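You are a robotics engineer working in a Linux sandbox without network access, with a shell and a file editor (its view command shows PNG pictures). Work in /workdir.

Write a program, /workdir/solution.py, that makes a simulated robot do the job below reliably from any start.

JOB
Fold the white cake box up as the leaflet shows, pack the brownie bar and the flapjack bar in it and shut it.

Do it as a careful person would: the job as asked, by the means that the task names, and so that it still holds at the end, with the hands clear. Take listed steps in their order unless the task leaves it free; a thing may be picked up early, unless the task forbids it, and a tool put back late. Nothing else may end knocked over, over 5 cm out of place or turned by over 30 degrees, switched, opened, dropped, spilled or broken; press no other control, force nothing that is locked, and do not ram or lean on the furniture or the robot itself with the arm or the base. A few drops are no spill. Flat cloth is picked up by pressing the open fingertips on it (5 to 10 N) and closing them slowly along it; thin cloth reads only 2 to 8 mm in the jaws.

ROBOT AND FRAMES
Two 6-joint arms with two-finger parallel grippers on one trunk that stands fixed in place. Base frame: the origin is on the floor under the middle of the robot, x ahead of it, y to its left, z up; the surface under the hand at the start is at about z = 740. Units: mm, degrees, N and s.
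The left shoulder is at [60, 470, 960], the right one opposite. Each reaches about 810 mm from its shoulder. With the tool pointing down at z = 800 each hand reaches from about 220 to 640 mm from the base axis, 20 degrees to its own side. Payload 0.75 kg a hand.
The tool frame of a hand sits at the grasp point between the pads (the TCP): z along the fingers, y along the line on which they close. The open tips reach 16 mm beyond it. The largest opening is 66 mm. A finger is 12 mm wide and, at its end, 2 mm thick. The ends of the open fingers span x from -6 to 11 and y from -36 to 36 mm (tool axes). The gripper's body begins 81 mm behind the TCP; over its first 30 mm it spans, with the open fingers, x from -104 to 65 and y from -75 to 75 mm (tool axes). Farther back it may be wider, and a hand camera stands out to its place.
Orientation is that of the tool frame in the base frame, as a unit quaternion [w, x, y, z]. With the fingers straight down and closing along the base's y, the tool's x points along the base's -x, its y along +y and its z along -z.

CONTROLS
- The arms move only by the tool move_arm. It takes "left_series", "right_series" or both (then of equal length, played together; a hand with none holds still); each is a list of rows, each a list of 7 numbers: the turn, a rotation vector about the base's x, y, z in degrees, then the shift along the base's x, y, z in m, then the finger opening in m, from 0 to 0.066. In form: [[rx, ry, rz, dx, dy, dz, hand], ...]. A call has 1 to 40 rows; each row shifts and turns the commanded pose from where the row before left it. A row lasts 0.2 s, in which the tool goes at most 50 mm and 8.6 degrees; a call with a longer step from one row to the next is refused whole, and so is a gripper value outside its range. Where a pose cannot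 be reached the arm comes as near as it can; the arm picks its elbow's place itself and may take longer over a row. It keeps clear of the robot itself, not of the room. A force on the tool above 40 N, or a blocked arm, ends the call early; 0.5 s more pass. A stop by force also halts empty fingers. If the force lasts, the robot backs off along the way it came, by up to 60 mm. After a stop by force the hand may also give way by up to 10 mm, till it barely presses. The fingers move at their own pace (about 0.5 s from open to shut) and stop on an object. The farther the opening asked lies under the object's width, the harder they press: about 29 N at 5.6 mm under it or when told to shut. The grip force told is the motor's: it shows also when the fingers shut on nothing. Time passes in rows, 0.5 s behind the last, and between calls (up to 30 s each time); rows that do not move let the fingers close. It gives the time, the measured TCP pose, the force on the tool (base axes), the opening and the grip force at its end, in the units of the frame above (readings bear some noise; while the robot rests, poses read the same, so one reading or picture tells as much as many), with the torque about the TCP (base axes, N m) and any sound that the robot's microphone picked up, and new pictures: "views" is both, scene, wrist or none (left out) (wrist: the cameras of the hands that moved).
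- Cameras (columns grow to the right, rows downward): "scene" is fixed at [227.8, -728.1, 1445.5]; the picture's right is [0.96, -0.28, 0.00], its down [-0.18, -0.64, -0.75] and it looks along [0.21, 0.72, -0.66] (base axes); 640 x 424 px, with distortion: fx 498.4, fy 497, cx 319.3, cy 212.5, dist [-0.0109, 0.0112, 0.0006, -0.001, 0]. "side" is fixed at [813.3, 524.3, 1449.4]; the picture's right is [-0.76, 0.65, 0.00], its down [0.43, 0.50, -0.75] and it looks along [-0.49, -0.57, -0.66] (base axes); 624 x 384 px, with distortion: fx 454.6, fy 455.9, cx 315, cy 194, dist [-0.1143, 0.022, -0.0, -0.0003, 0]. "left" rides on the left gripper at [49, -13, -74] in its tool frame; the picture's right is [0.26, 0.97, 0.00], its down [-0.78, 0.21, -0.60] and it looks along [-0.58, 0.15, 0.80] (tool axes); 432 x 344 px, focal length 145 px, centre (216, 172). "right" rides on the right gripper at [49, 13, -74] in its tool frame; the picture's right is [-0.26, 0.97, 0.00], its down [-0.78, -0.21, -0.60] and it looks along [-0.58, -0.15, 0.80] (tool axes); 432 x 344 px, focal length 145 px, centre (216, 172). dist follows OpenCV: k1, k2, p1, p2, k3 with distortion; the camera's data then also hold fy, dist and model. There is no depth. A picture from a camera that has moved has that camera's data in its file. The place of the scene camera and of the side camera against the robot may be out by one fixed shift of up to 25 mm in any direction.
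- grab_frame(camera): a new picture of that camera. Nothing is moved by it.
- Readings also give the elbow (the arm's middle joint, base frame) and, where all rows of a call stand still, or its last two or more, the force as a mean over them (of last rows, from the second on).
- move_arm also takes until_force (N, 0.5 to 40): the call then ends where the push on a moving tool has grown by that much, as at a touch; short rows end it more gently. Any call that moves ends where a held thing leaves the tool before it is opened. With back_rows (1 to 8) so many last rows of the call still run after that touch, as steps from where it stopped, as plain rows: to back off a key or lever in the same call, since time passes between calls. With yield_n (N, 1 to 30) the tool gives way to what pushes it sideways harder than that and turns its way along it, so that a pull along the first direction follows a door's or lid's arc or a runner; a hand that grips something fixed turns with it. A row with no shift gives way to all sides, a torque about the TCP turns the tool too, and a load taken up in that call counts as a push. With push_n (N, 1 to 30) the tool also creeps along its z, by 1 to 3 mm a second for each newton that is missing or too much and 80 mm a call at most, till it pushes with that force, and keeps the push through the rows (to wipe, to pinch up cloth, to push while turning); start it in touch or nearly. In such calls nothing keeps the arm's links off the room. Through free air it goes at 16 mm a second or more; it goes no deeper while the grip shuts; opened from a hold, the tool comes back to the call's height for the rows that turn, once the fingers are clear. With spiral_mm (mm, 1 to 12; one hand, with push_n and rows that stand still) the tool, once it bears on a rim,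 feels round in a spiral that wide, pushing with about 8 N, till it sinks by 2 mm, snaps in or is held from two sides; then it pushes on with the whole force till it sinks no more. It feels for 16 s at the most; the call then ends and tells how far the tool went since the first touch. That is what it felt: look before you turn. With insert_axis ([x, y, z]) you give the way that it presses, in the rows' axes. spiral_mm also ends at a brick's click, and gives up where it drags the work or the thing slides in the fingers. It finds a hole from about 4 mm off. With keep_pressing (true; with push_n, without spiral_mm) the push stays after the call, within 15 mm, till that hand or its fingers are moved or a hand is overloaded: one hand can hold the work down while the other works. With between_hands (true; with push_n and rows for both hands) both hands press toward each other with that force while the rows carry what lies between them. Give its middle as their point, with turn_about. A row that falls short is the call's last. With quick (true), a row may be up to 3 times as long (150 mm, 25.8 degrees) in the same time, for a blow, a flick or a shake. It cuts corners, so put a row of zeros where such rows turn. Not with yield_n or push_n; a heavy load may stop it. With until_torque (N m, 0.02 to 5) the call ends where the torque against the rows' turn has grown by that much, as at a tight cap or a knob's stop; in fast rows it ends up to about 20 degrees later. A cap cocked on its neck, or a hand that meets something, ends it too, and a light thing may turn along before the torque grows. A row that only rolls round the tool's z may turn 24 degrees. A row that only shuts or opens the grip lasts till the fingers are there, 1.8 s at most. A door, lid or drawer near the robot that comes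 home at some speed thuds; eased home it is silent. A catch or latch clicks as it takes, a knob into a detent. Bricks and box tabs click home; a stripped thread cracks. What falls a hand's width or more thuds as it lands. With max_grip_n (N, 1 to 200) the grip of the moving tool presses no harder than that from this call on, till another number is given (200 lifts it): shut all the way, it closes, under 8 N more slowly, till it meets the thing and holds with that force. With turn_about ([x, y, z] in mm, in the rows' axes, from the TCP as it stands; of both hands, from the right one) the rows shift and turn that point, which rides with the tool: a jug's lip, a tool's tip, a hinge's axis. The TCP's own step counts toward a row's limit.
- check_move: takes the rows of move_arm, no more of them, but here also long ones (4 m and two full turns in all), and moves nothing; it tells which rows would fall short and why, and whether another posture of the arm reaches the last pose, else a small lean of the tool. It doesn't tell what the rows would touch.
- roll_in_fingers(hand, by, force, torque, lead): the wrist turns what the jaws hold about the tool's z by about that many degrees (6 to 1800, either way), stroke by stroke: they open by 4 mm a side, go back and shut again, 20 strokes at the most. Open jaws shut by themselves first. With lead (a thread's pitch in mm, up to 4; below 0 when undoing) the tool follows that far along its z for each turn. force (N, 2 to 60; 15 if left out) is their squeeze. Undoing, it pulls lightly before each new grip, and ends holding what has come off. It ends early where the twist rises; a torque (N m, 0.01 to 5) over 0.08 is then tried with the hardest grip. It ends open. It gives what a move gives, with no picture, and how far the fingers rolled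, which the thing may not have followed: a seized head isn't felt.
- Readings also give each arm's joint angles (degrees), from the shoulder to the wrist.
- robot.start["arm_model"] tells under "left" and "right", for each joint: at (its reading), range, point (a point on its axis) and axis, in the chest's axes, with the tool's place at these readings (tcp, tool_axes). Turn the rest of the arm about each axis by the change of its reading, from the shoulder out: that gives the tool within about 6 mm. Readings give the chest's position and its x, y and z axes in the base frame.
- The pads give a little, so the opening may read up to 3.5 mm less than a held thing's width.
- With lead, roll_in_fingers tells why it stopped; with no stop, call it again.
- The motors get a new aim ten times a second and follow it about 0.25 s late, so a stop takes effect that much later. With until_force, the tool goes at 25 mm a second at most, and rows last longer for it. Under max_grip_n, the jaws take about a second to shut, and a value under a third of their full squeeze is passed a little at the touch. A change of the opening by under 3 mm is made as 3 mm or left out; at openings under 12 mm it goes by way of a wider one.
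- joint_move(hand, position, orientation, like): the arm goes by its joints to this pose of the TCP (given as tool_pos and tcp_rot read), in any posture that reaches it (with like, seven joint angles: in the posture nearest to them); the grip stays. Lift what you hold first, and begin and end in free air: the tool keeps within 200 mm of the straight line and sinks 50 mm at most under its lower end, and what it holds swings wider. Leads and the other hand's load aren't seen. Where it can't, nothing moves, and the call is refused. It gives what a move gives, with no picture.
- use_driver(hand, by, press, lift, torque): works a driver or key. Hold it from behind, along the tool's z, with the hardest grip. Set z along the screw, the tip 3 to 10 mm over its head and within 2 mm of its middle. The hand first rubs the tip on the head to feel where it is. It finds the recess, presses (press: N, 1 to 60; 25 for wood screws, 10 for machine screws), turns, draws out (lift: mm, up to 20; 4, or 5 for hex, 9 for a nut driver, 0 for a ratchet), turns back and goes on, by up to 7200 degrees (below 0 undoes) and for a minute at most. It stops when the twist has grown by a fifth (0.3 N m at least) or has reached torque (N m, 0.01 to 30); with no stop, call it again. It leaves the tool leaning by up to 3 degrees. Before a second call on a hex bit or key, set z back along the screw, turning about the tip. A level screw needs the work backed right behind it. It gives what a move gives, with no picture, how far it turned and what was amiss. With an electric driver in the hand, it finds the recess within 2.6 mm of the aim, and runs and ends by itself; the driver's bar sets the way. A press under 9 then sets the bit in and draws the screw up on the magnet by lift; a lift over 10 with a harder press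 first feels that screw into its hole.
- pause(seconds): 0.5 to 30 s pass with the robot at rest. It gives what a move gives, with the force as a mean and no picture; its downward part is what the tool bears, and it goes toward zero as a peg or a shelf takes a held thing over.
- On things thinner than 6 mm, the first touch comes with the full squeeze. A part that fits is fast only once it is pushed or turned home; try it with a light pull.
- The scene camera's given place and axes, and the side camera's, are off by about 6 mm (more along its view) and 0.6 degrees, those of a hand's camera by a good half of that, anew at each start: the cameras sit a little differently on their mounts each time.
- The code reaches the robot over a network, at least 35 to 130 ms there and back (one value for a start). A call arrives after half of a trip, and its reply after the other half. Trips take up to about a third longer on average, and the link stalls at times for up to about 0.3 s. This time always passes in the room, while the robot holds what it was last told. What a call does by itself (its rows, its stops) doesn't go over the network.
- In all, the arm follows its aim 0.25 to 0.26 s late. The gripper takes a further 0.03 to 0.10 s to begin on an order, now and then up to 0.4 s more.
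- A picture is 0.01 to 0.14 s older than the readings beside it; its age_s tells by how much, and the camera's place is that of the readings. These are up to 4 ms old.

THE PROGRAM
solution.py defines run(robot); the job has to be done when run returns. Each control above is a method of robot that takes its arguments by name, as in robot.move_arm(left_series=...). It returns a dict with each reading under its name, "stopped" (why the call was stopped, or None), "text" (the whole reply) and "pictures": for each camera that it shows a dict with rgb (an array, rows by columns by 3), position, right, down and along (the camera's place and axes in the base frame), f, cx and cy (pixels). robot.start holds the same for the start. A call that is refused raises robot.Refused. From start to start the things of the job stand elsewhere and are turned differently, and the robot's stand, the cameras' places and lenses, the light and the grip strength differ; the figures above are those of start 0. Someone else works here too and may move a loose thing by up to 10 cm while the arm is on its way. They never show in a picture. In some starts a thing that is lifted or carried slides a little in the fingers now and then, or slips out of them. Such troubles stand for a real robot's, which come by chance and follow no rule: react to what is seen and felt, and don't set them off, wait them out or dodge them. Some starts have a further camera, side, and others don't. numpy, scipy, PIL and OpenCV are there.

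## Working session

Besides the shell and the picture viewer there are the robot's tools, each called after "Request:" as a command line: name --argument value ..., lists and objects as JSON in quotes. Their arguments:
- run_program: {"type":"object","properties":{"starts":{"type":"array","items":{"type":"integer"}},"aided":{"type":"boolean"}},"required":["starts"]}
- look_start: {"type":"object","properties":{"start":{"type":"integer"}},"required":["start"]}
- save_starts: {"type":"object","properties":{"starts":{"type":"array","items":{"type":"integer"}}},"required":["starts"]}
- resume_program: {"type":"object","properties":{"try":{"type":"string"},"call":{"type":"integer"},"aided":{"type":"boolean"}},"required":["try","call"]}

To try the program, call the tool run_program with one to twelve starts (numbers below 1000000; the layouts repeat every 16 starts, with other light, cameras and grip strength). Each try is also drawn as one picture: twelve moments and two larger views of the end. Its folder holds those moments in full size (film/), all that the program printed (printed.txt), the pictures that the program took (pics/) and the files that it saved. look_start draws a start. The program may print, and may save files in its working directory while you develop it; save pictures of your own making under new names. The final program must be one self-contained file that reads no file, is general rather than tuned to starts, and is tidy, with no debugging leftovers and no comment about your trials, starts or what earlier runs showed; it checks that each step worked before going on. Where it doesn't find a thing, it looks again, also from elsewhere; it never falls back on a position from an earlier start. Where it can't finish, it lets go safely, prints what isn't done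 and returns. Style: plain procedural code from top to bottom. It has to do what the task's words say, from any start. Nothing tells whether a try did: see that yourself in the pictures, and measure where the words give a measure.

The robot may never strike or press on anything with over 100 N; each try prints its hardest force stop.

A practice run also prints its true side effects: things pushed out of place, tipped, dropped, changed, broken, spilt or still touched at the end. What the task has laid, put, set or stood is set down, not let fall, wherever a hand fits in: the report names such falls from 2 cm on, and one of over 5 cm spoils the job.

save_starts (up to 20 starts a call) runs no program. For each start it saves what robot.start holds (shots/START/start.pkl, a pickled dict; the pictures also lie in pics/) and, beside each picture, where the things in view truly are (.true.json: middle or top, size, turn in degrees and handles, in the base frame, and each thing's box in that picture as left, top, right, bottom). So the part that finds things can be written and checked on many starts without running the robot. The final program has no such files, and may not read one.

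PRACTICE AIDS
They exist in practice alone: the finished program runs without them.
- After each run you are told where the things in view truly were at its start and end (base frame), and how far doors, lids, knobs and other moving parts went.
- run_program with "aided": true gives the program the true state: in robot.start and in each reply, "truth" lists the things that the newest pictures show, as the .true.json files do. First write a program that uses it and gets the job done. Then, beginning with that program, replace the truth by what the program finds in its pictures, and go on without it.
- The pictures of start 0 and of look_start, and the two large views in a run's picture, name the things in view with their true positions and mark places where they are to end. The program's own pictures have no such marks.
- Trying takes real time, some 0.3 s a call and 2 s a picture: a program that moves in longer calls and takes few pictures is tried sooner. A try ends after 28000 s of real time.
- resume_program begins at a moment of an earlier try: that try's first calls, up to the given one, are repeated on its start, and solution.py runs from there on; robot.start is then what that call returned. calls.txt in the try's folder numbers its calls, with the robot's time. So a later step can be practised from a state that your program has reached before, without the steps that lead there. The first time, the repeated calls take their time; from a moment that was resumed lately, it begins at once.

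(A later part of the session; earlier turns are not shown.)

```bash
cd /workdir; ls; cat b2.sh; cat s2.sh; wc -l src/*; ls -d tries/* 2>/dev/null | tail -15
```

```text
CAL.pkl
__pycache__
b.sh
b2.sh
ba.py
cal.py
calfix.py
core.py
d.sh
d1.py
d2.py
d2o.py
d3.py
d4.py
d5.py
d6.py
d7.py
dev.py
dev2.py
dr.py
dry.py
exp
exp_lift.py
exp_lift2.py
exp_lift3.py
exp_lift4.py
exp_lift5.py
exp_lift6.py
fit0.py
fits.pkl
geo.py
half.npy
job1.py
job2.py
job2_old.py
job3.py
job3_old.py
job3_pre.py
job4.py
job5.py
kin.py
lay.py
lay2.py
leaf.py
lg.py
lg2.py
lib0.py
mk.sh
mont.py
off.py
out.sh
pickposes.py
pics
plot.py
poses.pkl
rect.py
runs
s2.sh
shots
solution.py
src
src_068
src_076
src_087
src_101
st.py
start0
sum.sh
t1.py
t10.py
t11.py
t12.py
t13.py
t14.py
t15.py
t16.py
t17.py
t18.py
t19.py
t2.py
t20.py
t21.py
t22.py
t23.py
t24.py
t25.py
t26.py
t27.py
t28.py
t29.py
t3.py
t30.py
t5.py
t6.py
t7.py
t8.py
t9.py
tips.py
tipsdev.py
top.py
trk.py
trk2.py
trk3.py
trk4.py
v
vis.py
vis_old.py
#!/bin/bash
# b2.sh [exp]: build the final program, or the program with the harness and an experiment
cd /workdir; cat src/*.py > solution.py
if [ -n "$1" ]; then n=$(wc -l < solution.py); { echo "HARNESS = $n"; cat dev2.py; echo "$1"; } >> solution.py; fi
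python3 -m py_compile solution.py; python3 -m pyflakes solution.py 2>/dev/null | head
#!/bin/bash
# compact summary of a run call: s2.sh [NNN]
n=${1:-$(ls -d /workdir/runs/* | tail -1 | xargs basename | cut -c1-3)}
for d in /workdir/runs/${n}_*; do echo "== $(basename $d) $(grep STEP $d/out.txt | tail -1 | cut -d' ' -f2-8)"
grep -E 'STOP|RETRY|FAILED|PRINT|SEARCH|TEXT|END|HEARD' $d/out.txt | grep -v 'HEARD.*click' | grep -v 'PRINT.*stopped in' | sed -E 's/stopped in //; s/the force on the tool passed its limit//; s/\(the read[^[]*//; s/^ +//' | cut -c1-150; grep -A8 Traceback $d/printed.txt | tail -4; done
  335 src/1core.py
  363 src/2vis.py
  303 src/3bars.py
  457 src/4fold.py
   63 src/5run.py
 1521 total
```

```bash
cd /workdir; cat dev2.py
```

```text
# ---------------------------------------------------------------- development harness
import pickle, time
np.set_printoptions(precision=1, suppress=True, linewidth=250)
OUT = open('out.txt', 'w'); LOG = []; NCALL = [0]; TRUTH = {}; KEEP = [True]; PEAK = [0, '']; G = globals()
def say(*a):
    OUT.write(' '.join(f'{x:.2f}' if isinstance(x, (float, np.floating)) else str(x) for x in a) + '\n'); OUT.flush()
def truth(r):
    t = r.get('truth', [])
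    if isinstance(t, dict): t = t['things']
    return {a['name'].replace('white cake box ', '').replace('white cake ', ''): a for a in t}
SHORT = {'right side': 'RS', 'left side': 'LS', 'right front ear': 'RFE', 'left front ear': 'LFE', 'right back ear': 'RBE', 'left back ear': 'LBE', 'front wall': 'FW', 'wall top': 'WT', 'inner wall': 'IW', 'back wall': 'BW', 'lid': 'LID', 'right lid wing': 'RW', 'left lid wing': 'LW', 'lid flap': 'LF'}
NAME = {'RS': ('side', -1), 'LS': ('side', 1), 'RFE': ('ear', -1, 1), 'LFE': ('ear', 1, 1), 'RBE': ('ear', -1, -1), 'LBE': ('ear', 1, -1), 'FW': 'front', 'WT': 'top', 'IW': 'inner', 'BW': 'back', 'LID': 'lid', 'RW': ('wing', -1), 'LW': ('wing', 1), 'LF': 'flap'}
BYNAME = {v: k for k, v in NAME.items()}; SHOWN = {}
def true_angles(): return {s: TRUTH[k]['now'] for k, s in SHORT.items() if k in TRUTH}
def changed():
    out = [(s, a) for s, a in true_angles().items() if abs(a - SHOWN.get(s, 0)) > 1.5]; SHOWN.update(out)
    return ' '.join(f'{s}={a:.0f}' for s, a in out)
def dbox():
    b = TRUTH.get('box')
    return f"dbox {np.r_[b['centre'][:2], (b['yaw'] + 360) % 360 - 180] - state.get('box', 0)}{' tilt %s' % b['tilt'] if b.get('tilt') else ''}" if b else ''
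def where():
    import traceback
    return '>'.join(f'{f.name}:{f.lineno}' for f in traceback.extract_stack() if 'solution' in f.filename and f.lineno < HARNESS and f.name not in ('run', 'carry_out', 'send', 'move', '<genexpr>', '<module>'))
class Spy:
    def __init__(s, robot): s.robot = robot; s.start = s.last = s.arm = robot.start; s.Refused = robot.Refused
    def __getattr__(s, n):
        def f(**k):
            r = getattr(s.robot, n)(**k); NCALL[0] += 1
            if 'left_wrist_force' in r:
                s.arm = r
                for h in HANDS:
                    F = np.linalg.norm(r[h + '_wrist_force'])
                    if F > PEAK[0]: PEAK[:] = F, h[0] + ' ' + where()
            if r.get('pictures'):
                TRUTH.update(truth(r))
                if KEEP[0]: LOG.append((NCALL[0], r, {h: state[h]['q'].copy() for h in HANDS}, state.get('box'), dict(state['folds']), where()))
            if r.get('stopped'): say('  STOP', NCALL[0], where(), r['stopped'][:95], *[np.round(r[h + '_wrist_force']) for h in HANDS])
            if r.get('heard'): say('  HEARD', NCALL[0], r['heard'], where())
            if 'short' in r.get('text', ''): say('  TEXT', NCALL[0], [l[:160] for l in r['text'].split('\n') if 'short' in l])
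            s.last = r
            if HOOK[0] and n == 'move_arm': HOOK[0](r)
            return r
        return f
HOOK = [None]
def tell(tag, *hands, pic=False):
    if pic: state['robot'].grab_frame(camera='scene')
    B = place_of(state['box'])[1]; r = state['robot'].arm
    say(f"  #{NCALL[0]} {tag}", *[f"{h[0].upper()} tip={from_base(state['box'], tip_of(h))} miss={B.T @ miss_of(h)} F={(B.T @ r[h + '_wrist_force']).round()} w={state[h]['width']:.0f} g={r[h + '_grip_force']:.1f}" for h in hands], *([dbox(), changed()] if pic else []))
def trace(*names, pic=True, views=None):
    """Log the hands after each move that is made inside these functions."""
    plain = G['move']
    def move(*a, **k):
        w = where(); on = any(n + ':' in w for n in names) and not any(n + ':' in w for n in ('travel', 'rest', 'settle'))
        if on and views and 'views' not in k: k['views'] = views
        r = plain(*a, **k)
        if on: tell(w.split('>')[-1], *[h for h in HANDS if k.get(h) is not None], pic=pic)
        return r
    G['move'] = move
def wrap(name, after):
    plain = G[name]
    def f(*a, **k):
        r = plain(*a, **k); after(r, *a, **k); return r
    f.__name__ = name; G[name] = f
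SHARE = [0]
wrap('cover_of', lambda r, v, poses: SHARE.append(r[1][0] / (r[0][0] + r[1][0] + 0.02)) if len(poses) == 1 else None)
wrap('locate_box', lambda r, *c: say(f'  #{NCALL[0]} located', state['box'], dbox(), f'bare {SHARE[-1]:.3f}', *[f"{BYNAME[n]} {state['folds'][n]:.0f}/{true_angles().get(BYNAME[n], -99):.0f}" for n in c], '|', changed()))
wrap('read_ear', lambda r, v, n: say(f'  #{NCALL[0]} ear {BYNAME[n]} {r}/{true_angles().get(BYNAME[n], -99):.0f}'))
def _bar(r, views, name, *a):
    t = TRUTH.get(name + ' bar'); say(f'  #{NCALL[0]} bar', name, r[0], r[1], 'true', *([t['centre'], t['yaw'] % 180, t.get('tilt')] if t else []))
wrap('search_bar', _bar)
wrap('plan_carry', lambda r, *a: say('  plan', r))
wrap('grip', lambda r, h, o, *f: say(f'  #{NCALL[0]} grip', where().split('>')[-1], r, state['robot'].arm[h + '_grip_force']) if o == 0 else None)
wrap('search_box', lambda r, *a: say('  SEARCH', state['box'], '->', r))
LIFT = ['']
def _tips(r, *a, **k):
    import sys
    f = sys._getframe(2)
    if f.f_code.co_name == 'lift_flap' and k.get('max_grip_n') in (6, 9):
        v = f.f_locals; LIFT[0] += f"[{v['inner_tip']() - v['landed']:.0f} w{state[v['hand']]['width'] - v['length']:.0f} g{r[v['hand'] + '_grip_force']:.0f}]"
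wrap('move', _tips)
def _lift(r, n): say('  LIFT', BYNAME[n], r, LIFT[0], state['tilts'].get(n, '')); LIFT[0] = ''
wrap('lift_flap', _lift)
def print(*a): say('  PRINT', *[str(x)[:110] for x in a])
def save(name): pickle.dump((NCALL[0], {k: v for k, v in state.items() if k != 'robot'}), open(f'cp_{name}.pkl', 'wb'))
def label(step): return step[0].__name__ + ''.join(' ' + BYNAME.get(a, str(a)) for a in step[1:] if not isinstance(a, list))
def go(robot, checkpoint=None, last=99, first=None):
    robot = Spy(robot); start = 0
    if checkpoint:
        NCALL[0], d = pickle.load(open('/workdir/runs/%s/cp_%s.pkl' % checkpoint, 'rb')); state.update({'rolled': False, 'part': None, 'tilts': {}, **d}); state['robot'] = robot; [state[h]['range'].__setitem__((2, 0), 0.35) for h in HANDS]; start = checkpoint[1] + 1
    else: set_up(robot)
    steps = [s for _, part in JOB for s in part]
    try:
        for i, step in list(enumerate(steps))[start if first is None else first:last + 1]:
            def logged(*a, f=G[step[0].__name__]):
                if state['attempt']: say('  RETRY', label(step), state['attempt'])
                return f(*a)
            PEAK[0] = 0; t = time.process_time(); ok = carry_out(logged, *step[1:]); robot.grab_frame(camera='scene'); save(i)
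            say('STEP', i, label(step), 'ok' if ok else 'FAILED', f"call {NCALL[0]} t={robot.arm['t']:.0f} cpu={time.process_time() - t:.0f} peak {PEAK[0]:.0f} {PEAK[1]} |", changed(), *([state[p] for p in WORK] if i == 1 else []))
            if not ok: back_off(); break
    finally:
        say('END', ' '.join(f'{s}={a:.0f}' for s, a in true_angles().items()), *[from_base((*TRUTH['box']['centre'][:2], TRUTH['box']['yaw'] + 180), np.array(TRUTH[b + ' bar']['centre'], float)).round() for b in BARS if b + ' bar' in TRUTH])
        save('end'); pickle.dump(LOG, open('log.pkl', 'wb'))
def any_resume(robot, runs, step, last):
    """Find the checkpoint that belongs to this resumed start by its time."""
    t = robot.pause(seconds=0.5)['t'] - 0.7
    best = min(runs, key=lambda r: abs(t - float([l for l in open(f'/workdir/runs/{r}/out.txt') if l.startswith(f'STEP {step} ')][0].split('t=')[1].split()[0])))
    say('CP', best, t); go(robot, (best, step), last=last)
```

```bash
cd /workdir; ./b2.sh 'def run(robot): go(robot)'; tail -3 solution.py; cp -r src src_118
```

```text
    best = min(runs, key=lambda r: abs(t - float([l for l in open(f'/workdir/runs/{r}/out.txt') if l.startswith(f'STEP {step} ')][0].split('t=')[1].split()[0])))
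    say('CP', best, t); go(robot, (best, step), last=last)
def run(robot): go(robot)
```

Request:
run_program --starts '[127,128,129,130,131,132,133,134]' --aided true

```text
start 127: the program ran to its end; ended at 1287 s after 683 calls; force stops 2, the hardest at 42 N; side effects: none; picture: runs/118_start127/film.png
truly, at the start (base frame, mm): white cake box middle [448.0, -91.0, 741.0], turned -178.0 degrees; brownie bar middle [321.0, 173.0, 749.0], turned -9.0 degrees; white cake box inside top [448.0, -93.0, 743.0], turned -178.0 degrees; flapjack bar middle [585.0, 151.0, 749.0], turned -30.0 degrees; white cake box right front ear middle [336.0, 17.0, 741.0], turned to -0.0 degrees (shut 90.0, open 0.0); white cake box inner wall middle [442.0, 81.0, 741.0], turned to -0.0 degrees (shut 90.0, open 0.0); white cake box wall top middle [443.0, 52.0, 741.0], turned to -0.0 degrees (shut 90.0, open 0.0); white cake box right side middle [340.0, -95.0, 741.0], turned to -0.0 degrees (shut 90.0, open 0.0); white cake box front wall middle [444.0, 22.0, 741.0], turned to -0.0 degrees (shut 90.0, open 0.0); white cake box right back ear middle [344.0, -208.0, 741.0], turned to 0.0 degrees (shut 90.0, open 0.0); white cake box left front ear middle [552.0, 25.0, 741.0], turned to -0.0 degrees (shut 90.0, open 0.0); white cake box back wall middle [452.0, -204.0, 741.0], turned to -0.0 degrees (shut 90.0, open 0.0); white cake box right lid wing middle [359.0, -319.0, 741.0], turned to 0.0 degrees (shut 90.0, open 0.0); white cake box left side middle [556.0, -87.0, 741.0], turned to -0.0 degrees (shut 90.0, open 0.0); white cake box lid middle [456.0, -312.0, 741.0], turned to 0.0 degrees (shut 90.0, open 0.0)
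truly, at the end (base frame, mm): white cake box middle [394.0, 102.0, 741.0], turned 180.0 degrees; brownie bar middle [394.0, 121.0, 752.0], turned 90.0 degrees; white cake box inside top [394.0, 100.0, 743.0], turned 180.0 degrees; flapjack bar middle [391.0, 60.0, 752.0], turned 90.0 degrees; white cake box wall top middle [394.0, 185.0, 795.0], turned to 90.0 degrees (shut 90.0, open 0.0); white cake box right front ear middle [342.0, 186.0, 768.0], turned to 89.6 degrees (shut 90.0, open 0.0); white cake box front wall middle [394.0, 189.0, 768.0], turned to 89.5 degrees (shut 90.0, open 0.0); white cake box lid flap middle [394.0, 177.0, 774.0], turned to 88.1 degrees (shut 90.0, open 0.0); white cake box inner wall middle [394.0, 182.0, 768.0], turned to 89.3 degrees (shut 90.0, open 0.0); white cake box left front ear middle [447.0, 185.0, 768.0], turned to 89.6 degrees (shut 90.0, open 0.0); white cake box lid middle [394.0, 95.0, 795.0], turned to 91.6 degrees (shut 90.0, open 0.0); white cake box right lid wing middle [318.0, 99.0, 775.0], turned to 93.4 degrees (shut 90.0, open 0.0); white cake box right side middle [312.0, 102.0, 768.0], turned to 89.4 degrees (shut 90.0, open 0.0); white cake box left side middle [475.0, 101.0, 768.0], turned to 89.7 degrees (shut 90.0, open 0.0); white cake box right back ear middle [341.0, 19.0, 768.0], turned to 90.3 degrees (shut 90.0, open 0.0); white cake box back wall middle [393.0, 14.0, 768.0], turned to 87.9 degrees (shut 90.0, open 0.0)
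truly, parts that move: white cake box right front ear turns from 90 (shut) to 0 (open) degrees: -0 at the start, -65.4 to 147.5 on the way, 89.6 at the end; white cake box inner wall turns from 90 (shut) to 0 (open) degrees: -0 at the start, -0 to 111.3 on the way, 89.3 at the end; white cake box wall top turns from 90 (shut) to 0 (open) degrees: -0 at the start, -0.1 to 93.7 on the way, 90 at the end; white cake box right side turns from 90 (shut) to 0 (open) degrees: -0 at the start, -0 to 156.9 on the way, 89.4 at the end; white cake box front wall turns from 90 (shut) to 0 (open) degrees: -0 at the start, -0.1 to 90.5 on the way, 89.5 at the end; white cake box right back ear turns from 90 (shut) to 0 (open) degrees: 0 at the start, -65.4 to 157 on the way, 90.3 at the end; white cake box left front ear turns from 90 (shut) to 0 (open) degrees: -0 at the start, -70.1 to 151.1 on the way, 89.6 at the end; white cake box back wall turns from 90 (shut) to 0 (open) degrees: -0 at the start, -1.7 to 90.5 on the way, 87.9 at the end

start 128: the program ran to its end; ended at 1166 s after 636 calls; force stops 2, the hardest at 47 N; side effects: none; picture: runs/118_start128/film.png
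truly, at the start (base frame, mm): white cake box middle [415.0, -59.0, 741.0], turned -161.0 degrees; brownie bar middle [340.0, 301.0, 749.0], turned -92.0 degrees; white cake box inside top [415.0, -60.0, 743.0], turned -161.0 degrees; flapjack bar middle [527.0, 154.0, 749.0], turned -102.0 degrees; white cake box right side middle [312.0, -94.0, 741.0], turned to -0.0 degrees (shut 90.0, open 0.0); white cake box right front ear middle [276.0, 13.0, 741.0], turned to -0.0 degrees (shut 90.0, open 0.0); white cake box inner wall middle [358.0, 105.0, 741.0], turned to -0.0 degrees (shut 90.0, open 0.0); white cake box front wall middle [378.0, 49.0, 741.0], turned to -0.0 degrees (shut 90.0, open 0.0); white cake box wall top middle [368.0, 77.0, 741.0], turned to -0.0 degrees (shut 90.0, open 0.0); white cake box right back ear middle [349.0, -200.0, 741.0], turned to 0.0 degrees (shut 90.0, open 0.0); white cake box left front ear middle [480.0, 83.0, 741.0], turned to -0.0 degrees (shut 90.0, open 0.0); white cake box back wall middle [452.0, -166.0, 741.0], turned to -0.0 degrees (shut 90.0, open 0.0); white cake box left side middle [517.0, -23.0, 741.0], turned to -0.0 degrees (shut 90.0, open 0.0); white cake box left back ear middle [553.0, -130.0, 741.0], turned to 0.0 degrees (shut 90.0, open 0.0); white cake box right lid wing middle [396.0, -303.0, 741.0], turned to 0.0 degrees (shut 90.0, open 0.0); white cake box lid middle [487.0, -268.0, 741.0], turned to 0.0 degrees (shut 90.0, open 0.0)
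truly, at the end (base frame, mm): white cake box middle [402.0, 111.0, 741.0], turned 178.0 degrees; brownie bar middle [404.0, 127.0, 752.0], turned -92.0 degrees; white cake box inside top [402.0, 109.0, 743.0], turned 178.0 degrees; flapjack bar middle [406.0, 65.0, 752.0], turned -92.0 degrees; white cake box wall top middle [405.0, 194.0, 795.0], turned to 90.2 degrees (shut 90.0, open 0.0); white cake box right front ear middle [353.0, 196.0, 768.0], turned to 89.6 degrees (shut 90.0, open 0.0); white cake box front wall middle [405.0, 198.0, 768.0], turned to 89.5 degrees (shut 90.0, open 0.0); white cake box inner wall middle [405.0, 190.0, 768.0], turned to 89.0 degrees (shut 90.0, open 0.0); white cake box lid flap middle [404.0, 186.0, 772.0], turned to 87.3 degrees (shut 90.0, open 0.0); white cake box left front ear middle [456.0, 192.0, 767.0], turned to 89.6 degrees (shut 90.0, open 0.0); white cake box lid middle [402.0, 104.0, 794.0], turned to 92.4 degrees (shut 90.0, open 0.0); white cake box right lid wing middle [327.0, 110.0, 774.0], turned to 94.8 degrees (shut 90.0, open 0.0); white cake box right side middle [320.0, 114.0, 768.0], turned to 89.9 degrees (shut 90.0, open 0.0); white cake box left lid wing middle [475.0, 105.0, 774.0], turned to 100.6 degrees (shut 90.0, open 0.0); white cake box left side middle [483.0, 108.0, 768.0], turned to 91.4 degrees (shut 90.0, open 0.0); white cake box right back ear middle [347.0, 29.0, 768.0], turned to 90.1 degrees (shut 90.0, open 0.0)
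truly, parts that move: white cake box right side turns from 90 (shut) to 0 (open) degrees: -0 at the start, -0 to 156.8 on the way, 89.9 at the end; white cake box right front ear turns from 90 (shut) to 0 (open) degrees: -0 at the start, -65.2 to 150.4 on the way, 89.6 at the end; white cake box inner wall turns from 90 (shut) to 0 (open) degrees: -0 at the start, -0 to 111.6 on the way, 89 at the end; white cake box front wall turns from 90 (shut) to 0 (open) degrees: -0 at the start, -0.1 to 90.5 on the way, 89.5 at the end; white cake box wall top turns from 90 (shut) to 0 (open) degrees: -0 at the start, -0.1 to 96.9 on the way, 90.2 at the end; white cake box right back ear turns from 90 (shut) to 0 (open) degrees: 0 at the start, -65.2 to 158.1 on the way, 90.1 at the end; white cake box left front ear turns from 90 (shut) to 0 (open) degrees: -0 at the start, -73.2 to 154.3 on the way, 89.6 at the end; white cake box back wall turns from 90 (shut) to 0 (open) degrees: -0 at the start, -1.2 to 90.5 on the way, 87.7 at the end

start 129: the program ran to its end; ended at 1124 s after 574 calls; force stops 0; side effects: none; picture: runs/118_start129/film.png
truly, at the start (base frame, mm): white cake box middle [371.0, -75.0, 741.0], turned -154.0 degrees; brownie bar middle [486.0, 333.0, 749.0], turned 47.0 degrees; white cake box inside top [372.0, -77.0, 743.0], turned -154.0 degrees; flapjack bar middle [413.0, 185.0, 749.0], turned 79.0 degrees; white cake box right side middle [274.0, -122.0, 741.0], turned to -0.0 degrees (shut 90.0, open 0.0); white cake box front wall middle [322.0, 27.0, 741.0], turned to -0.0 degrees (shut 90.0, open 0.0); white cake box back wall middle [420.0, -177.0, 741.0], turned to -0.0 degrees (shut 90.0, open 0.0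); white cake box right front ear middle [225.0, -21.0, 741.0], turned to -0.0 degrees (shut 90.0, open 0.0); white cake box left side middle [468.0, -28.0, 741.0], turned to -0.0 degrees (shut 90.0, open 0.0); white cake box wall top middle [309.0, 53.0, 741.0], turned to -0.0 degrees (shut 90.0, open 0.0); white cake box right back ear middle [323.0, -224.0, 741.0], turned to 0.0 degrees (shut 90.0, open 0.0); white cake box inner wall middle [296.0, 80.0, 741.0], turned to -0.0 degrees (shut 90.0, open 0.0); white cake box left front ear middle [419.0, 73.0, 741.0], turned to -0.0 degrees (shut 90.0, open 0.0); white cake box left back ear middle [517.0, -130.0, 741.0], turned to 0.0 degrees (shut 90.0, open 0.0); white cake box lid middle [467.0, -275.0, 741.0], turned to 0.0 degrees (shut 90.0, open 0.0); white cake box right lid wing middle [381.0, -320.0, 741.0], turned to 0.0 degrees (shut 90.0, open 0.0)
truly, at the end (base frame, mm): white cake box middle [393.0, 101.0, 741.0], turned 179.0 degrees; brownie bar middle [394.0, 120.0, 752.0], turned 89.0 degrees; white cake box inside top [393.0, 100.0, 743.0], turned 179.0 degrees; flapjack bar middle [395.0, 60.0, 752.0], turned 89.0 degrees; white cake box wall top middle [394.0, 185.0, 795.0], turned to 90.2 degrees (shut 90.0, open 0.0); white cake box right front ear middle [341.0, 185.0, 768.0], turned to 89.6 degrees (shut 90.0, open 0.0); white cake box front wall middle [394.0, 188.0, 768.0], turned to 89.5 degrees (shut 90.0, open 0.0); white cake box inner wall middle [394.0, 181.0, 768.0], turned to 89.0 degrees (shut 90.0, open 0.0); white cake box lid flap middle [394.0, 177.0, 772.0], turned to 87.1 degrees (shut 90.0, open 0.0); white cake box left front ear middle [445.0, 184.0, 767.0], turned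 to 89.6 degrees (shut 90.0, open 0.0); white cake box lid middle [393.0, 94.0, 794.0], turned to 92.6 degrees (shut 90.0, open 0.0); white cake box right side middle [311.0, 102.0, 768.0], turned to 89.4 degrees (shut 90.0, open 0.0); white cake box right lid wing middle [317.0, 98.0, 773.0], turned to 92.2 degrees (shut 90.0, open 0.0); white cake box left lid wing middle [467.0, 97.0, 774.0], turned to 97.4 degrees (shut 90.0, open 0.0); white cake box left side middle [474.0, 101.0, 768.0], turned to 91.1 degrees (shut 90.0, open 0.0); white cake box right back ear middle [340.0, 19.0, 768.0], turned to 90.3 degrees (shut 90.0, open 0.0)
truly, parts that move: white cake box right side turns from 90 (shut) to 0 (open) degrees: -0 at the start, -0 to 154.7 on the way, 89.4 at the end; white cake box front wall turns from 90 (shut) to 0 (open) degrees: -0 at the start, -0.1 to 90.5 on the way, 89.5 at the end; white cake box back wall turns from 90 (shut) to 0 (open) degrees: -0 at the start, -1.3 to 90.5 on the way, 87.7 at the end; white cake box right front ear turns from 90 (shut) to 0 (open) degrees: -0 at the start, -58.3 to 149 on the way, 89.6 at the end; white cake box left side turns from 90 (shut) to 0 (open) degrees: -0 at the start, -0 to 157.8 on the way, 91.1 at the end; white cake box wall top turns from 90 (shut) to 0 (open) degrees: -0 at the start, -0.1 to 91.4 on the way, 90.2 at the end; white cake box right back ear turns from 90 (shut) to 0 (open) degrees: 0 at the start, -58.3 to 158.3 on the way, 90.3 at the end; white cake box inner wall turns from 90 (shut) to 0 (open) degrees: -0 at the start, -0 to 112.2 on the way, 89 at the end

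start 130: the program ran to its end; ended at 1106 s after 581 calls; force stops 0; side effects: none; picture: runs/118_start130/film.png
truly, at the start (base frame, mm): white cake box middle [419.0, -128.0, 741.0], turned -157.0 degrees; brownie bar middle [305.0, 115.0, 749.0], turned -108.0 degrees; white cake box inside top [419.0, -130.0, 743.0], turned -157.0 degrees; flapjack bar middle [523.0, 226.0, 749.0], turned -178.0 degrees; white cake box back wall middle [463.0, -233.0, 741.0], turned to -0.0 degrees (shut 90.0, open 0.0); white cake box right back ear middle [363.0, -274.0, 741.0], turned to 0.0 degrees (shut 90.0, open 0.0); white cake box right side middle [319.0, -171.0, 741.0], turned to -0.0 degrees (shut 90.0, open 0.0); white cake box inner wall middle [351.0, 30.0, 741.0], turned to -0.0 degrees (shut 90.0, open 0.0); white cake box wall top middle [362.0, 3.0, 741.0], turned to -0.0 degrees (shut 90.0, open 0.0); white cake box lid middle [506.0, -332.0, 741.0], turned to 0.0 degrees (shut 90.0, open 0.0); white cake box right lid wing middle [417.0, -373.0, 741.0], turned to 0.0 degrees (shut 90.0, open 0.0); white cake box left back ear middle [562.0, -189.0, 741.0], turned to 0.0 degrees (shut 90.0, open 0.0); white cake box front wall middle [374.0, -24.0, 741.0], turned to -0.0 degrees (shut 90.0, open 0.0); white cake box left side middle [518.0, -86.0, 741.0], turned to -0.0 degrees (shut 90.0, open 0.0); white cake box left front ear middle [474.0, 18.0, 741.0], turned to -0.0 degrees (shut 90.0, open 0.0); white cake box left lid wing middle [597.0, -297.0, 741.0], turned to 0.0 degrees (shut 90.0, open 0.0)
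truly, at the end (base frame, mm): white cake box middle [387.0, 107.0, 741.0], turned 179.0 degrees; brownie bar middle [386.0, 128.0, 752.0], turned -90.0 degrees; white cake box inside top [387.0, 105.0, 743.0], turned 179.0 degrees; flapjack bar middle [386.0, 67.0, 752.0], turned -91.0 degrees; white cake box wall top middle [389.0, 190.0, 794.0], turned to 92.2 degrees (shut 90.0, open 0.0); white cake box right front ear middle [337.0, 191.0, 768.0], turned to 89.6 degrees (shut 90.0, open 0.0); white cake box front wall middle [389.0, 193.0, 768.0], turned to 89.5 degrees (shut 90.0, open 0.0); white cake box lid flap middle [388.0, 182.0, 776.0], turned to 88.4 degrees (shut 90.0, open 0.0); white cake box inner wall middle [388.0, 186.0, 768.0], turned to 87.1 degrees (shut 90.0, open 0.0); white cake box left front ear middle [440.0, 189.0, 767.0], turned to 89.6 degrees (shut 90.0, open 0.0); white cake box lid middle [387.0, 99.0, 796.0], turned to 91.2 degrees (shut 90.0, open 0.0); white cake box right lid wing middle [312.0, 104.0, 776.0], turned to 93.8 degrees (shut 90.0, open 0.0); white cake box right side middle [306.0, 108.0, 768.0], turned to 90.5 degrees (shut 90.0, open 0.0); white cake box left lid wing middle [461.0, 102.0, 776.0], turned to 100.7 degrees (shut 90.0, open 0.0); white cake box left side middle [468.0, 106.0, 768.0], turned to 91.4 degrees (shut 90.0, open 0.0); white cake box back wall middle [386.0, 19.0, 768.0], turned to 87.6 degrees (shut 90.0, open 0.0)
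truly, parts that move: white cake box back wall turns from 90 (shut) to 0 (open) degrees: -0 at the start, -0.7 to 90.5 on the way, 87.6 at the end; white cake box right back ear turns from 90 (shut) to 0 (open) degrees: 0 at the start, -60.1 to 159.1 on the way, 90 at the end; white cake box right side turns from 90 (shut) to 0 (open) degrees: -0 at the start, -0 to 155.2 on the way, 90.5 at the end; white cake box inner wall turns from 90 (shut) to 0 (open) degrees: -0 at the start, -0 to 111 on the way, 87.1 at the end; white cake box wall top turns from 90 (shut) to 0 (open) degrees: -0 at the start, -0.1 to 97 on the way, 92.2 at the end; white cake box lid turns from 90 (shut) to 0 (open) degrees: 0 at the start, 0 to 91.2 on the way, 91.2 at the end; white cake box right lid wing turns from 90 (shut) to 0 (open) degrees: 0 at the start, 0 to 157.7 on the way, 93.8 at the end; white cake box left back ear turns from 90 (shut) to 0 (open) degrees: 0 at the start, -71.1 to 158.6 on the way, 89.8 at the end

start 131: the program ran to its end; ended at 1121 s after 587 calls; force stops 1, the hardest at 43 N; side effects: none; picture: runs/118_start131/film.png
truly, at the start (base frame, mm): white cake box middle [361.0, -89.0, 741.0], turned -163.0 degrees; brownie bar middle [331.0, 212.0, 749.0], turned 78.0 degrees; white cake box inside top [361.0, -90.0, 743.0], turned -163.0 degrees; flapjack bar middle [466.0, 150.0, 749.0], turned 61.0 degrees; white cake box inner wall middle [311.0, 77.0, 741.0], turned to -0.0 degrees (shut 90.0, open 0.0); white cake box left front ear middle [432.0, 50.0, 741.0], turned to -0.0 degrees (shut 90.0, open 0.0); white cake box wall top middle [320.0, 48.0, 741.0], turned to -0.0 degrees (shut 90.0, open 0.0);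 white cake box front wall middle [328.0, 20.0, 741.0], turned to -0.0 degrees (shut 90.0, open 0.0); white cake box right side middle [257.0, -120.0, 741.0], turned to -0.0 degrees (shut 90.0, open 0.0); white cake box back wall middle [393.0, -197.0, 741.0], turned to -0.0 degrees (shut 90.0, open 0.0); white cake box right back ear middle [290.0, -228.0, 741.0], turned to 0.0 degrees (shut 90.0, open 0.0); white cake box left side middle [464.0, -58.0, 741.0], turned to -0.0 degrees (shut 90.0, open 0.0); white cake box right front ear middle [225.0, -12.0, 741.0], turned to -0.0 degrees (shut 90.0, open 0.0); white cake box left back ear middle [497.0, -166.0, 741.0], turned to 0.0 degrees (shut 90.0, open 0.0); white cake box lid middle [424.0, -301.0, 741.0], turned to 0.0 degrees (shut 90.0, open 0.0); white cake box right lid wing middle [332.0, -332.0, 741.0], turned to 0.0 degrees (shut 90.0, open 0.0)
truly, at the end (base frame, mm): white cake box middle [401.0, 107.0, 741.0], turned -180.0 degrees; brownie bar middle [399.0, 125.0, 752.0], turned 91.0 degrees; white cake box inside top [401.0, 105.0, 743.0], turned -180.0 degrees; flapjack bar middle [404.0, 64.0, 752.0], turned 90.0 degrees; white cake box wall top middle [400.0, 190.0, 795.0], turned to 88.7 degrees (shut 90.0, open 0.0); white cake box right front ear middle [348.0, 190.0, 768.0], turned to 89.6 degrees (shut 90.0, open 0.0); white cake box front wall middle [400.0, 193.0, 768.0], turned to 89.5 degrees (shut 90.0, open 0.0); white cake box inner wall middle [400.0, 187.0, 768.0], turned to 91.7 degrees (shut 90.0, open 0.0); white cake box lid flap middle [400.0, 182.0, 770.0], turned to 85.4 degrees (shut 90.0, open 0.0); white cake box left front ear middle [452.0, 190.0, 767.0], turned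 to 89.6 degrees (shut 90.0, open 0.0); white cake box lid middle [401.0, 100.0, 793.0], turned to 93.1 degrees (shut 90.0, open 0.0); white cake box right side middle [319.0, 106.0, 768.0], turned to 89.9 degrees (shut 90.0, open 0.0); white cake box right lid wing middle [325.0, 103.0, 773.0], turned to 94.8 degrees (shut 90.0, open 0.0); white cake box left lid wing middle [474.0, 103.0, 773.0], turned to 100.7 degrees (shut 90.0, open 0.0); white cake box left side middle [481.0, 107.0, 768.0], turned to 91.4 degrees (shut 90.0, open 0.0); white cake box right back ear middle [349.0, 23.0, 768.0], turned to 90.0 degrees (shut 90.0, open 0.0)
truly, parts that move: white cake box inner wall turns from 90 (shut) to 0 (open) degrees: -0 at the start, -0 to 112 on the way, 91.7 at the end; white cake box left front ear turns from 90 (shut) to 0 (open) degrees: -0 at the start, -72.1 to 150.8 on the way, 89.6 at the end; white cake box wall top turns from 90 (shut) to 0 (open) degrees: -0 at the start, -0 to 96.8 on the way, 88.7 at the end; white cake box front wall turns from 90 (shut) to 0 (open) degrees: -0 at the start, -0.1 to 90.5 on the way, 89.5 at the end; white cake box right side turns from 90 (shut) to 0 (open) degrees: -0 at the start, -0 to 156.8 on the way, 89.9 at the end; white cake box back wall turns from 90 (shut) to 0 (open) degrees: -0 at the start, -0.4 to 90.5 on the way, 87.7 at the end; white cake box right back ear turns from 90 (shut) to 0 (open) degrees: 0 at the start, -65 to 158.6 on the way, 90 at the end; white cake box left side turns from 90 (shut) to 0 (open) degrees: -0 at the start, -0 to 159 on the way, 91.4 at the end

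start 132: the program ran to its end; ended at 1576 s after 938 calls; force stops 0; side effects: none; picture: runs/118_start132/film.png
truly, at the start (base frame, mm): white cake box middle [449.0, -41.0, 741.0], turned 150.0 degrees; brownie bar middle [270.0, 239.0, 749.0], turned -120.0 degrees; white cake box inside top [448.0, -42.0, 743.0], turned 150.0 degrees; flapjack bar middle [476.0, 199.0, 749.0], turned 111.0 degrees; white cake box right back ear middle [300.0, -84.0, 741.0], turned to 0.0 degrees (shut 90.0, open 0.0); white cake box right side middle [356.0, 13.0, 741.0], turned to -0.0 degrees (shut 90.0, open 0.0); white cake box right lid wing middle [253.0, -187.0, 741.0], turned to 0.0 degrees (shut 90.0, open 0.0); white cake box back wall middle [393.0, -139.0, 741.0], turned to -0.0 degrees (shut 90.0, open 0.0); white cake box lid middle [339.0, -233.0, 741.0], turned to 0.0 degrees (shut 90.0, open 0.0); white cake box right front ear middle [412.0, 111.0, 741.0], turned to -0.0 degrees (shut 90.0, open 0.0); white cake box left back ear middle [487.0, -192.0, 741.0], turned to 0.0 degrees (shut 90.0, open 0.0); white cake box inner wall middle [535.0, 109.0, 741.0], turned to -0.0 degrees (shut 90.0, open 0.0); white cake box wall top middle [521.0, 83.0, 741.0], turned to -0.0 degrees (shut 90.0, open 0.0); white cake box front wall middle [506.0, 58.0, 741.0], turned to -0.0 degrees (shut 90.0, open 0.0); white cake box lid flap middle [288.0, -322.0, 741.0], turned to 0.0 degrees (shut 90.0, open 0.0); white cake box left lid wing middle [422.0, -284.0, 741.0], turned to 0.0 degrees (shut 90.0, open 0.0)
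truly, at the end (base frame, mm): white cake box middle [393.0, 97.0, 741.0], turned -178.0 degrees; brownie bar middle [457.0, 329.0, 749.0], turned -70.0 degrees; white cake box inside top [393.0, 96.0, 743.0], turned -178.0 degrees; flapjack bar middle [569.0, 311.0, 749.0], turned 91.0 degrees; white cake box lid flap middle [407.0, -225.0, 764.0], turned to 18.6 degrees (shut 90.0, open 0.0); white cake box wall top middle [390.0, 181.0, 795.0], turned to 83.5 degrees (shut 90.0, open 0.0); white cake box front wall middle [390.0, 184.0, 768.0], turned to 89.5 degrees (shut 90.0, open 0.0); white cake box right front ear middle [337.0, 179.0, 769.0], turned to 89.6 degrees (shut 90.0, open 0.0); white cake box inner wall middle [390.0, 177.0, 769.0], turned to 95.7 degrees (shut 90.0, open 0.0); white cake box left front ear middle [443.0, 183.0, 769.0], turned to 89.6 degrees (shut 90.0, open 0.0); white cake box right lid wing middle [306.0, -130.0, 755.0], turned to 17.1 degrees (shut 90.0, open 0.0); white cake box lid middle [402.0, -123.0, 749.0], turned to 3.3 degrees (shut 90.0, open 0.0); white cake box right side middle [311.0, 94.0, 768.0], turned to 88.9 degrees (shut 90.0, open 0.0); white cake box left side middle [475.0, 101.0, 768.0], turned to 89.0 degrees (shut 90.0, open 0.0); white cake box left lid wing middle [499.0, -122.0, 756.0], turned to 19.7 degrees (shut 90.0, open 0.0); white cake box right back ear middle [344.0, 7.0, 769.0], turned to 80.8 degrees (shut 90.0, open 0.0)
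truly, parts that move: white cake box right back ear turns from 90 (shut) to 0 (open) degrees: 0 at the start, -51.9 to 158.1 on the way, 80.8 at the end; white cake box right side turns from 90 (shut) to 0 (open) degrees: -0 at the start, -0 to 152.9 on the way, 88.9 at the end; white cake box right lid wing turns from 90 (shut) to 0 (open) degrees: 0 at the start, 0 to 44 on the way, 17.1 at the end; white cake box back wall turns from 90 (shut) to 0 (open) degrees: -0 at the start, -0.3 to 22.5 on the way, 1.3 at the end; white cake box lid turns from 90 (shut) to 0 (open) degrees: 0 at the start, 0 to 66.5 on the way, 3.3 at the end; white cake box right front ear turns from 90 (shut) to 0 (open) degrees: -0 at the start, -52 to 151.4 on the way, 89.6 at the end; white cake box left back ear turns from 90 (shut) to 0 (open) degrees: 0 at the start, -47.3 to 156.8 on the way, 90.7 at the end; white cake box inner wall turns from 90 (shut) to 0 (open) degrees: -0 at the start, -0 to 121.5 on the way, 95.7 at the end

start 133: the program ran to its end; ended at 1109 s after 582 calls; force stops 0; side effects: none; picture: runs/118_start133/film.png
truly, at the start (base frame, mm): white cake box middle [409.0, -111.0, 741.0], turned -175.0 degrees; brownie bar middle [314.0, 228.0, 749.0], turned 164.0 degrees; white cake box inside top [410.0, -112.0, 743.0], turned -175.0 degrees; flapjack bar middle [477.0, 253.0, 749.0], turned 139.0 degrees; white cake box inner wall middle [395.0, 61.0, 741.0], turned to -0.0 degrees (shut 90.0, open 0.0); white cake box wall top middle [397.0, 32.0, 741.0], turned to -0.0 degrees (shut 90.0, open 0.0); white cake box right side middle [302.0, -120.0, 741.0], turned to -0.0 degrees (shut 90.0, open 0.0); white cake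 box right front ear middle [292.0, -7.0, 741.0], turned to -0.0 degrees (shut 90.0, open 0.0); white cake box front wall middle [400.0, 2.0, 741.0], turned to -0.0 degrees (shut 90.0, open 0.0); white cake box left front ear middle [508.0, 11.0, 741.0], turned to -0.0 degrees (shut 90.0, open 0.0); white cake box right back ear middle [311.0, -232.0, 741.0], turned to 0.0 degrees (shut 90.0, open 0.0); white cake box back wall middle [419.0, -223.0, 741.0], turned to -0.0 degrees (shut 90.0, open 0.0); white cake box left side middle [517.0, -101.0, 741.0], turned to -0.0 degrees (shut 90.0, open 0.0); white cake box right lid wing middle [331.0, -343.0, 741.0], turned to 0.0 degrees (shut 90.0, open 0.0); leaflet middle [680.0, -38.0, 873.0], turned -82.0 degrees; white cake box left back ear middle [527.0, -214.0, 741.0], turned to 0.0 degrees (shut 90.0, open 0.0)
truly, at the end (base frame, mm): white cake box middle [384.0, 107.0, 741.0], turned 179.0 degrees; brownie bar middle [384.0, 125.0, 752.0], turned 89.0 degrees; white cake box inside top [384.0, 105.0, 743.0], turned 179.0 degrees; flapjack bar middle [383.0, 64.0, 752.0], turned 89.0 degrees; white cake box wall top middle [386.0, 190.0, 795.0], turned to 88.5 degrees (shut 90.0, open 0.0); white cake box right front ear middle [333.0, 191.0, 768.0], turned to 89.6 degrees (shut 90.0, open 0.0); white cake box front wall middle [386.0, 193.0, 768.0], turned to 89.5 degrees (shut 90.0, open 0.0); white cake box inner wall middle [386.0, 186.0, 769.0], turned to 90.7 degrees (shut 90.0, open 0.0); white cake box lid flap middle [386.0, 182.0, 769.0], turned to 86.3 degrees (shut 90.0, open 0.0); white cake box left front ear middle [438.0, 189.0, 768.0], turned to 89.6 degrees (shut 90.0, open 0.0); white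 cake box lid middle [384.0, 100.0, 792.0], turned to 93.5 degrees (shut 90.0, open 0.0); white cake box right side middle [303.0, 108.0, 768.0], turned to 90.0 degrees (shut 90.0, open 0.0); white cake box right lid wing middle [308.0, 104.0, 772.0], turned to 93.3 degrees (shut 90.0, open 0.0); white cake box left lid wing middle [458.0, 101.0, 772.0], turned to 99.1 degrees (shut 90.0, open 0.0); white cake box left side middle [466.0, 105.0, 768.0], turned to 90.4 degrees (shut 90.0, open 0.0); white cake box right back ear middle [331.0, 25.0, 768.0], turned to 91.6 degrees (shut 90.0, open 0.0)
truly, parts that move: white cake box inner wall turns from 90 (shut) to 0 (open) degrees: -0 at the start, -0 to 110.5 on the way, 90.7 at the end; white cake box wall top turns from 90 (shut) to 0 (open) degrees: -0 at the start, -0 to 97.3 on the way, 88.5 at the end; white cake box right side turns from 90 (shut) to 0 (open) degrees: -0 at the start, -0 to 157.1 on the way, 90 at the end; white cake box right front ear turns from 90 (shut) to 0 (open) degrees: -0 at the start, -66.1 to 147.5 on the way, 89.6 at the end; white cake box front wall turns from 90 (shut) to 0 (open) degrees: -0 at the start, -0.2 to 90.5 on the way, 89.5 at the end; white cake box left front ear turns from 90 (shut) to 0 (open) degrees: -0 at the start, -71 to 150.4 on the way, 89.6 at the end; white cake box right back ear turns from 90 (shut) to 0 (open) degrees: 0 at the start, -66.1 to 159.1 on the way, 91.6 at the end; white cake box back wall turns from 90 (shut) to 0 (open) degrees: -0 at the start, -1.5 to 90.5 on the way, 87.9 at the end

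start 134: the program ran to its end; ended at 1460 s after 790 calls; force stops 4, the hardest at 40 N; side effects: none; picture: runs/118_start134/film.png
truly, at the start (base frame, mm): white cake box middle [420.0, -283.0, 741.0], turned 141.0 degrees; brownie bar middle [363.0, 2.0, 749.0], turned -87.0 degrees; white cake box inside top [419.0, -285.0, 743.0], turned 141.0 degrees; flapjack bar middle [526.0, -28.0, 749.0], turned 71.0 degrees; leaflet middle [505.0, -550.0, 873.0], turned -132.0 degrees; white cake box back wall middle [349.0, -372.0, 741.0], turned to -0.0 degrees (shut 90.0, open 0.0); white cake box left back ear middle [434.0, -439.0, 741.0], turned to 0.0 degrees (shut 90.0, open 0.0); white cake box left side middle [504.0, -351.0, 741.0], turned to -0.0 degrees (shut 90.0, open 0.0); white cake box lid middle [281.0, -456.0, 741.0], turned to 0.0 degrees (shut 90.0, open 0.0); white cake box left lid wing middle [355.0, -520.0, 741.0], turned to 0.0 degrees (shut 90.0, open 0.0); white cake box right back ear middle [265.0, -304.0, 741.0], turned to 0.0 degrees (shut 90.0, open 0.0); white cake box right side middle [335.0, -216.0, 741.0], turned to -0.0 degrees (shut 90.0, open 0.0); white cake box right lid wing middle [203.0, -398.0, 741.0], turned to 0.0 degrees (shut 90.0, open 0.0); white cake box front wall middle [491.0, -195.0, 741.0], turned to -0.0 degrees (shut 90.0, open 0.0); white cake box left front ear middle [574.0, -263.0, 741.0], turned to -0.0 degrees (shut 90.0, open 0.0); white cake box right front ear middle [406.0, -128.0, 741.0], turned to -0.0 degrees (shut 90.0, open 0.0)
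truly, at the end (base frame, mm): white cake box middle [388.0, 91.0, 741.0], turned 178.0 degrees; brownie bar middle [391.0, 115.0, 752.0], turned -94.0 degrees; white cake box inside top [388.0, 89.0, 743.0], turned 178.0 degrees; flapjack bar middle [388.0, 52.0, 752.0], turned 87.0 degrees; white cake box wall top middle [391.0, 175.0, 795.0], turned to 89.1 degrees (shut 90.0, open 0.0); white cake box right front ear middle [338.0, 176.0, 768.0], turned to 89.6 degrees (shut 90.0, open 0.0); white cake box front wall middle [391.0, 178.0, 768.0], turned to 89.5 degrees (shut 90.0, open 0.0); white cake box inner wall middle [390.0, 171.0, 768.0], turned to 90.1 degrees (shut 90.0, open 0.0); white cake box lid flap middle [390.0, 166.0, 772.0], turned to 87.3 degrees (shut 90.0, open 0.0); white cake box left front ear middle [443.0, 173.0, 768.0], turned to 89.6 degrees (shut 90.0, open 0.0); leaflet middle [505.0, -550.0, 873.0], turned -132.0 degrees; white cake box lid middle [387.0, 84.0, 794.0], turned to 92.4 degrees (shut 90.0, open 0.0); white cake box right lid wing middle [313.0, 90.0, 774.0], turned to 96.5 degrees (shut 90.0, open 0.0); white cake box right side middle [306.0, 94.0, 768.0], turned to 89.5 degrees (shut 90.0, open 0.0); white cake box left lid wing middle [461.0, 85.0, 774.0], turned to 99.0 degrees (shut 90.0, open 0.0); white cake box left side middle [469.0, 88.0, 768.0], turned to 89.8 degrees (shut 90.0, open 0.0)
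truly, parts that move: white cake box back wall turns from 90 (shut) to 0 (open) degrees: -0 at the start, -1.4 to 90.5 on the way, 87.6 at the end; white cake box left back ear turns from 90 (shut) to 0 (open) degrees: 0 at the start, -67.8 to 157.1 on the way, 89.5 at the end; white cake box left side turns from 90 (shut) to 0 (open) degrees: -0 at the start, -0 to 157.8 on the way, 89.8 at the end; white cake box lid turns from 90 (shut) to 0 (open) degrees: 0 at the start, 0 to 92.4 on the way, 92.4 at the end; white cake box left lid wing turns from 90 (shut) to 0 (open) degrees: 0 at the start, 0 to 167 on the way, 99 at the end; white cake box right back ear turns from 90 (shut) to 0 (open) degrees: 0 at the start, -73.4 to 161.8 on the way, 89.5 at the end; white cake box right side turns from 90 (shut) to 0 (open) degrees: -0 at the start, -0 to 159.4 on the way, 89.5 at the end; white cake box right lid wing turns from 90 (shut) to 0 (open) degrees: 0 at the start, 0 to 162.6 on the way, 96.5 at the end
```

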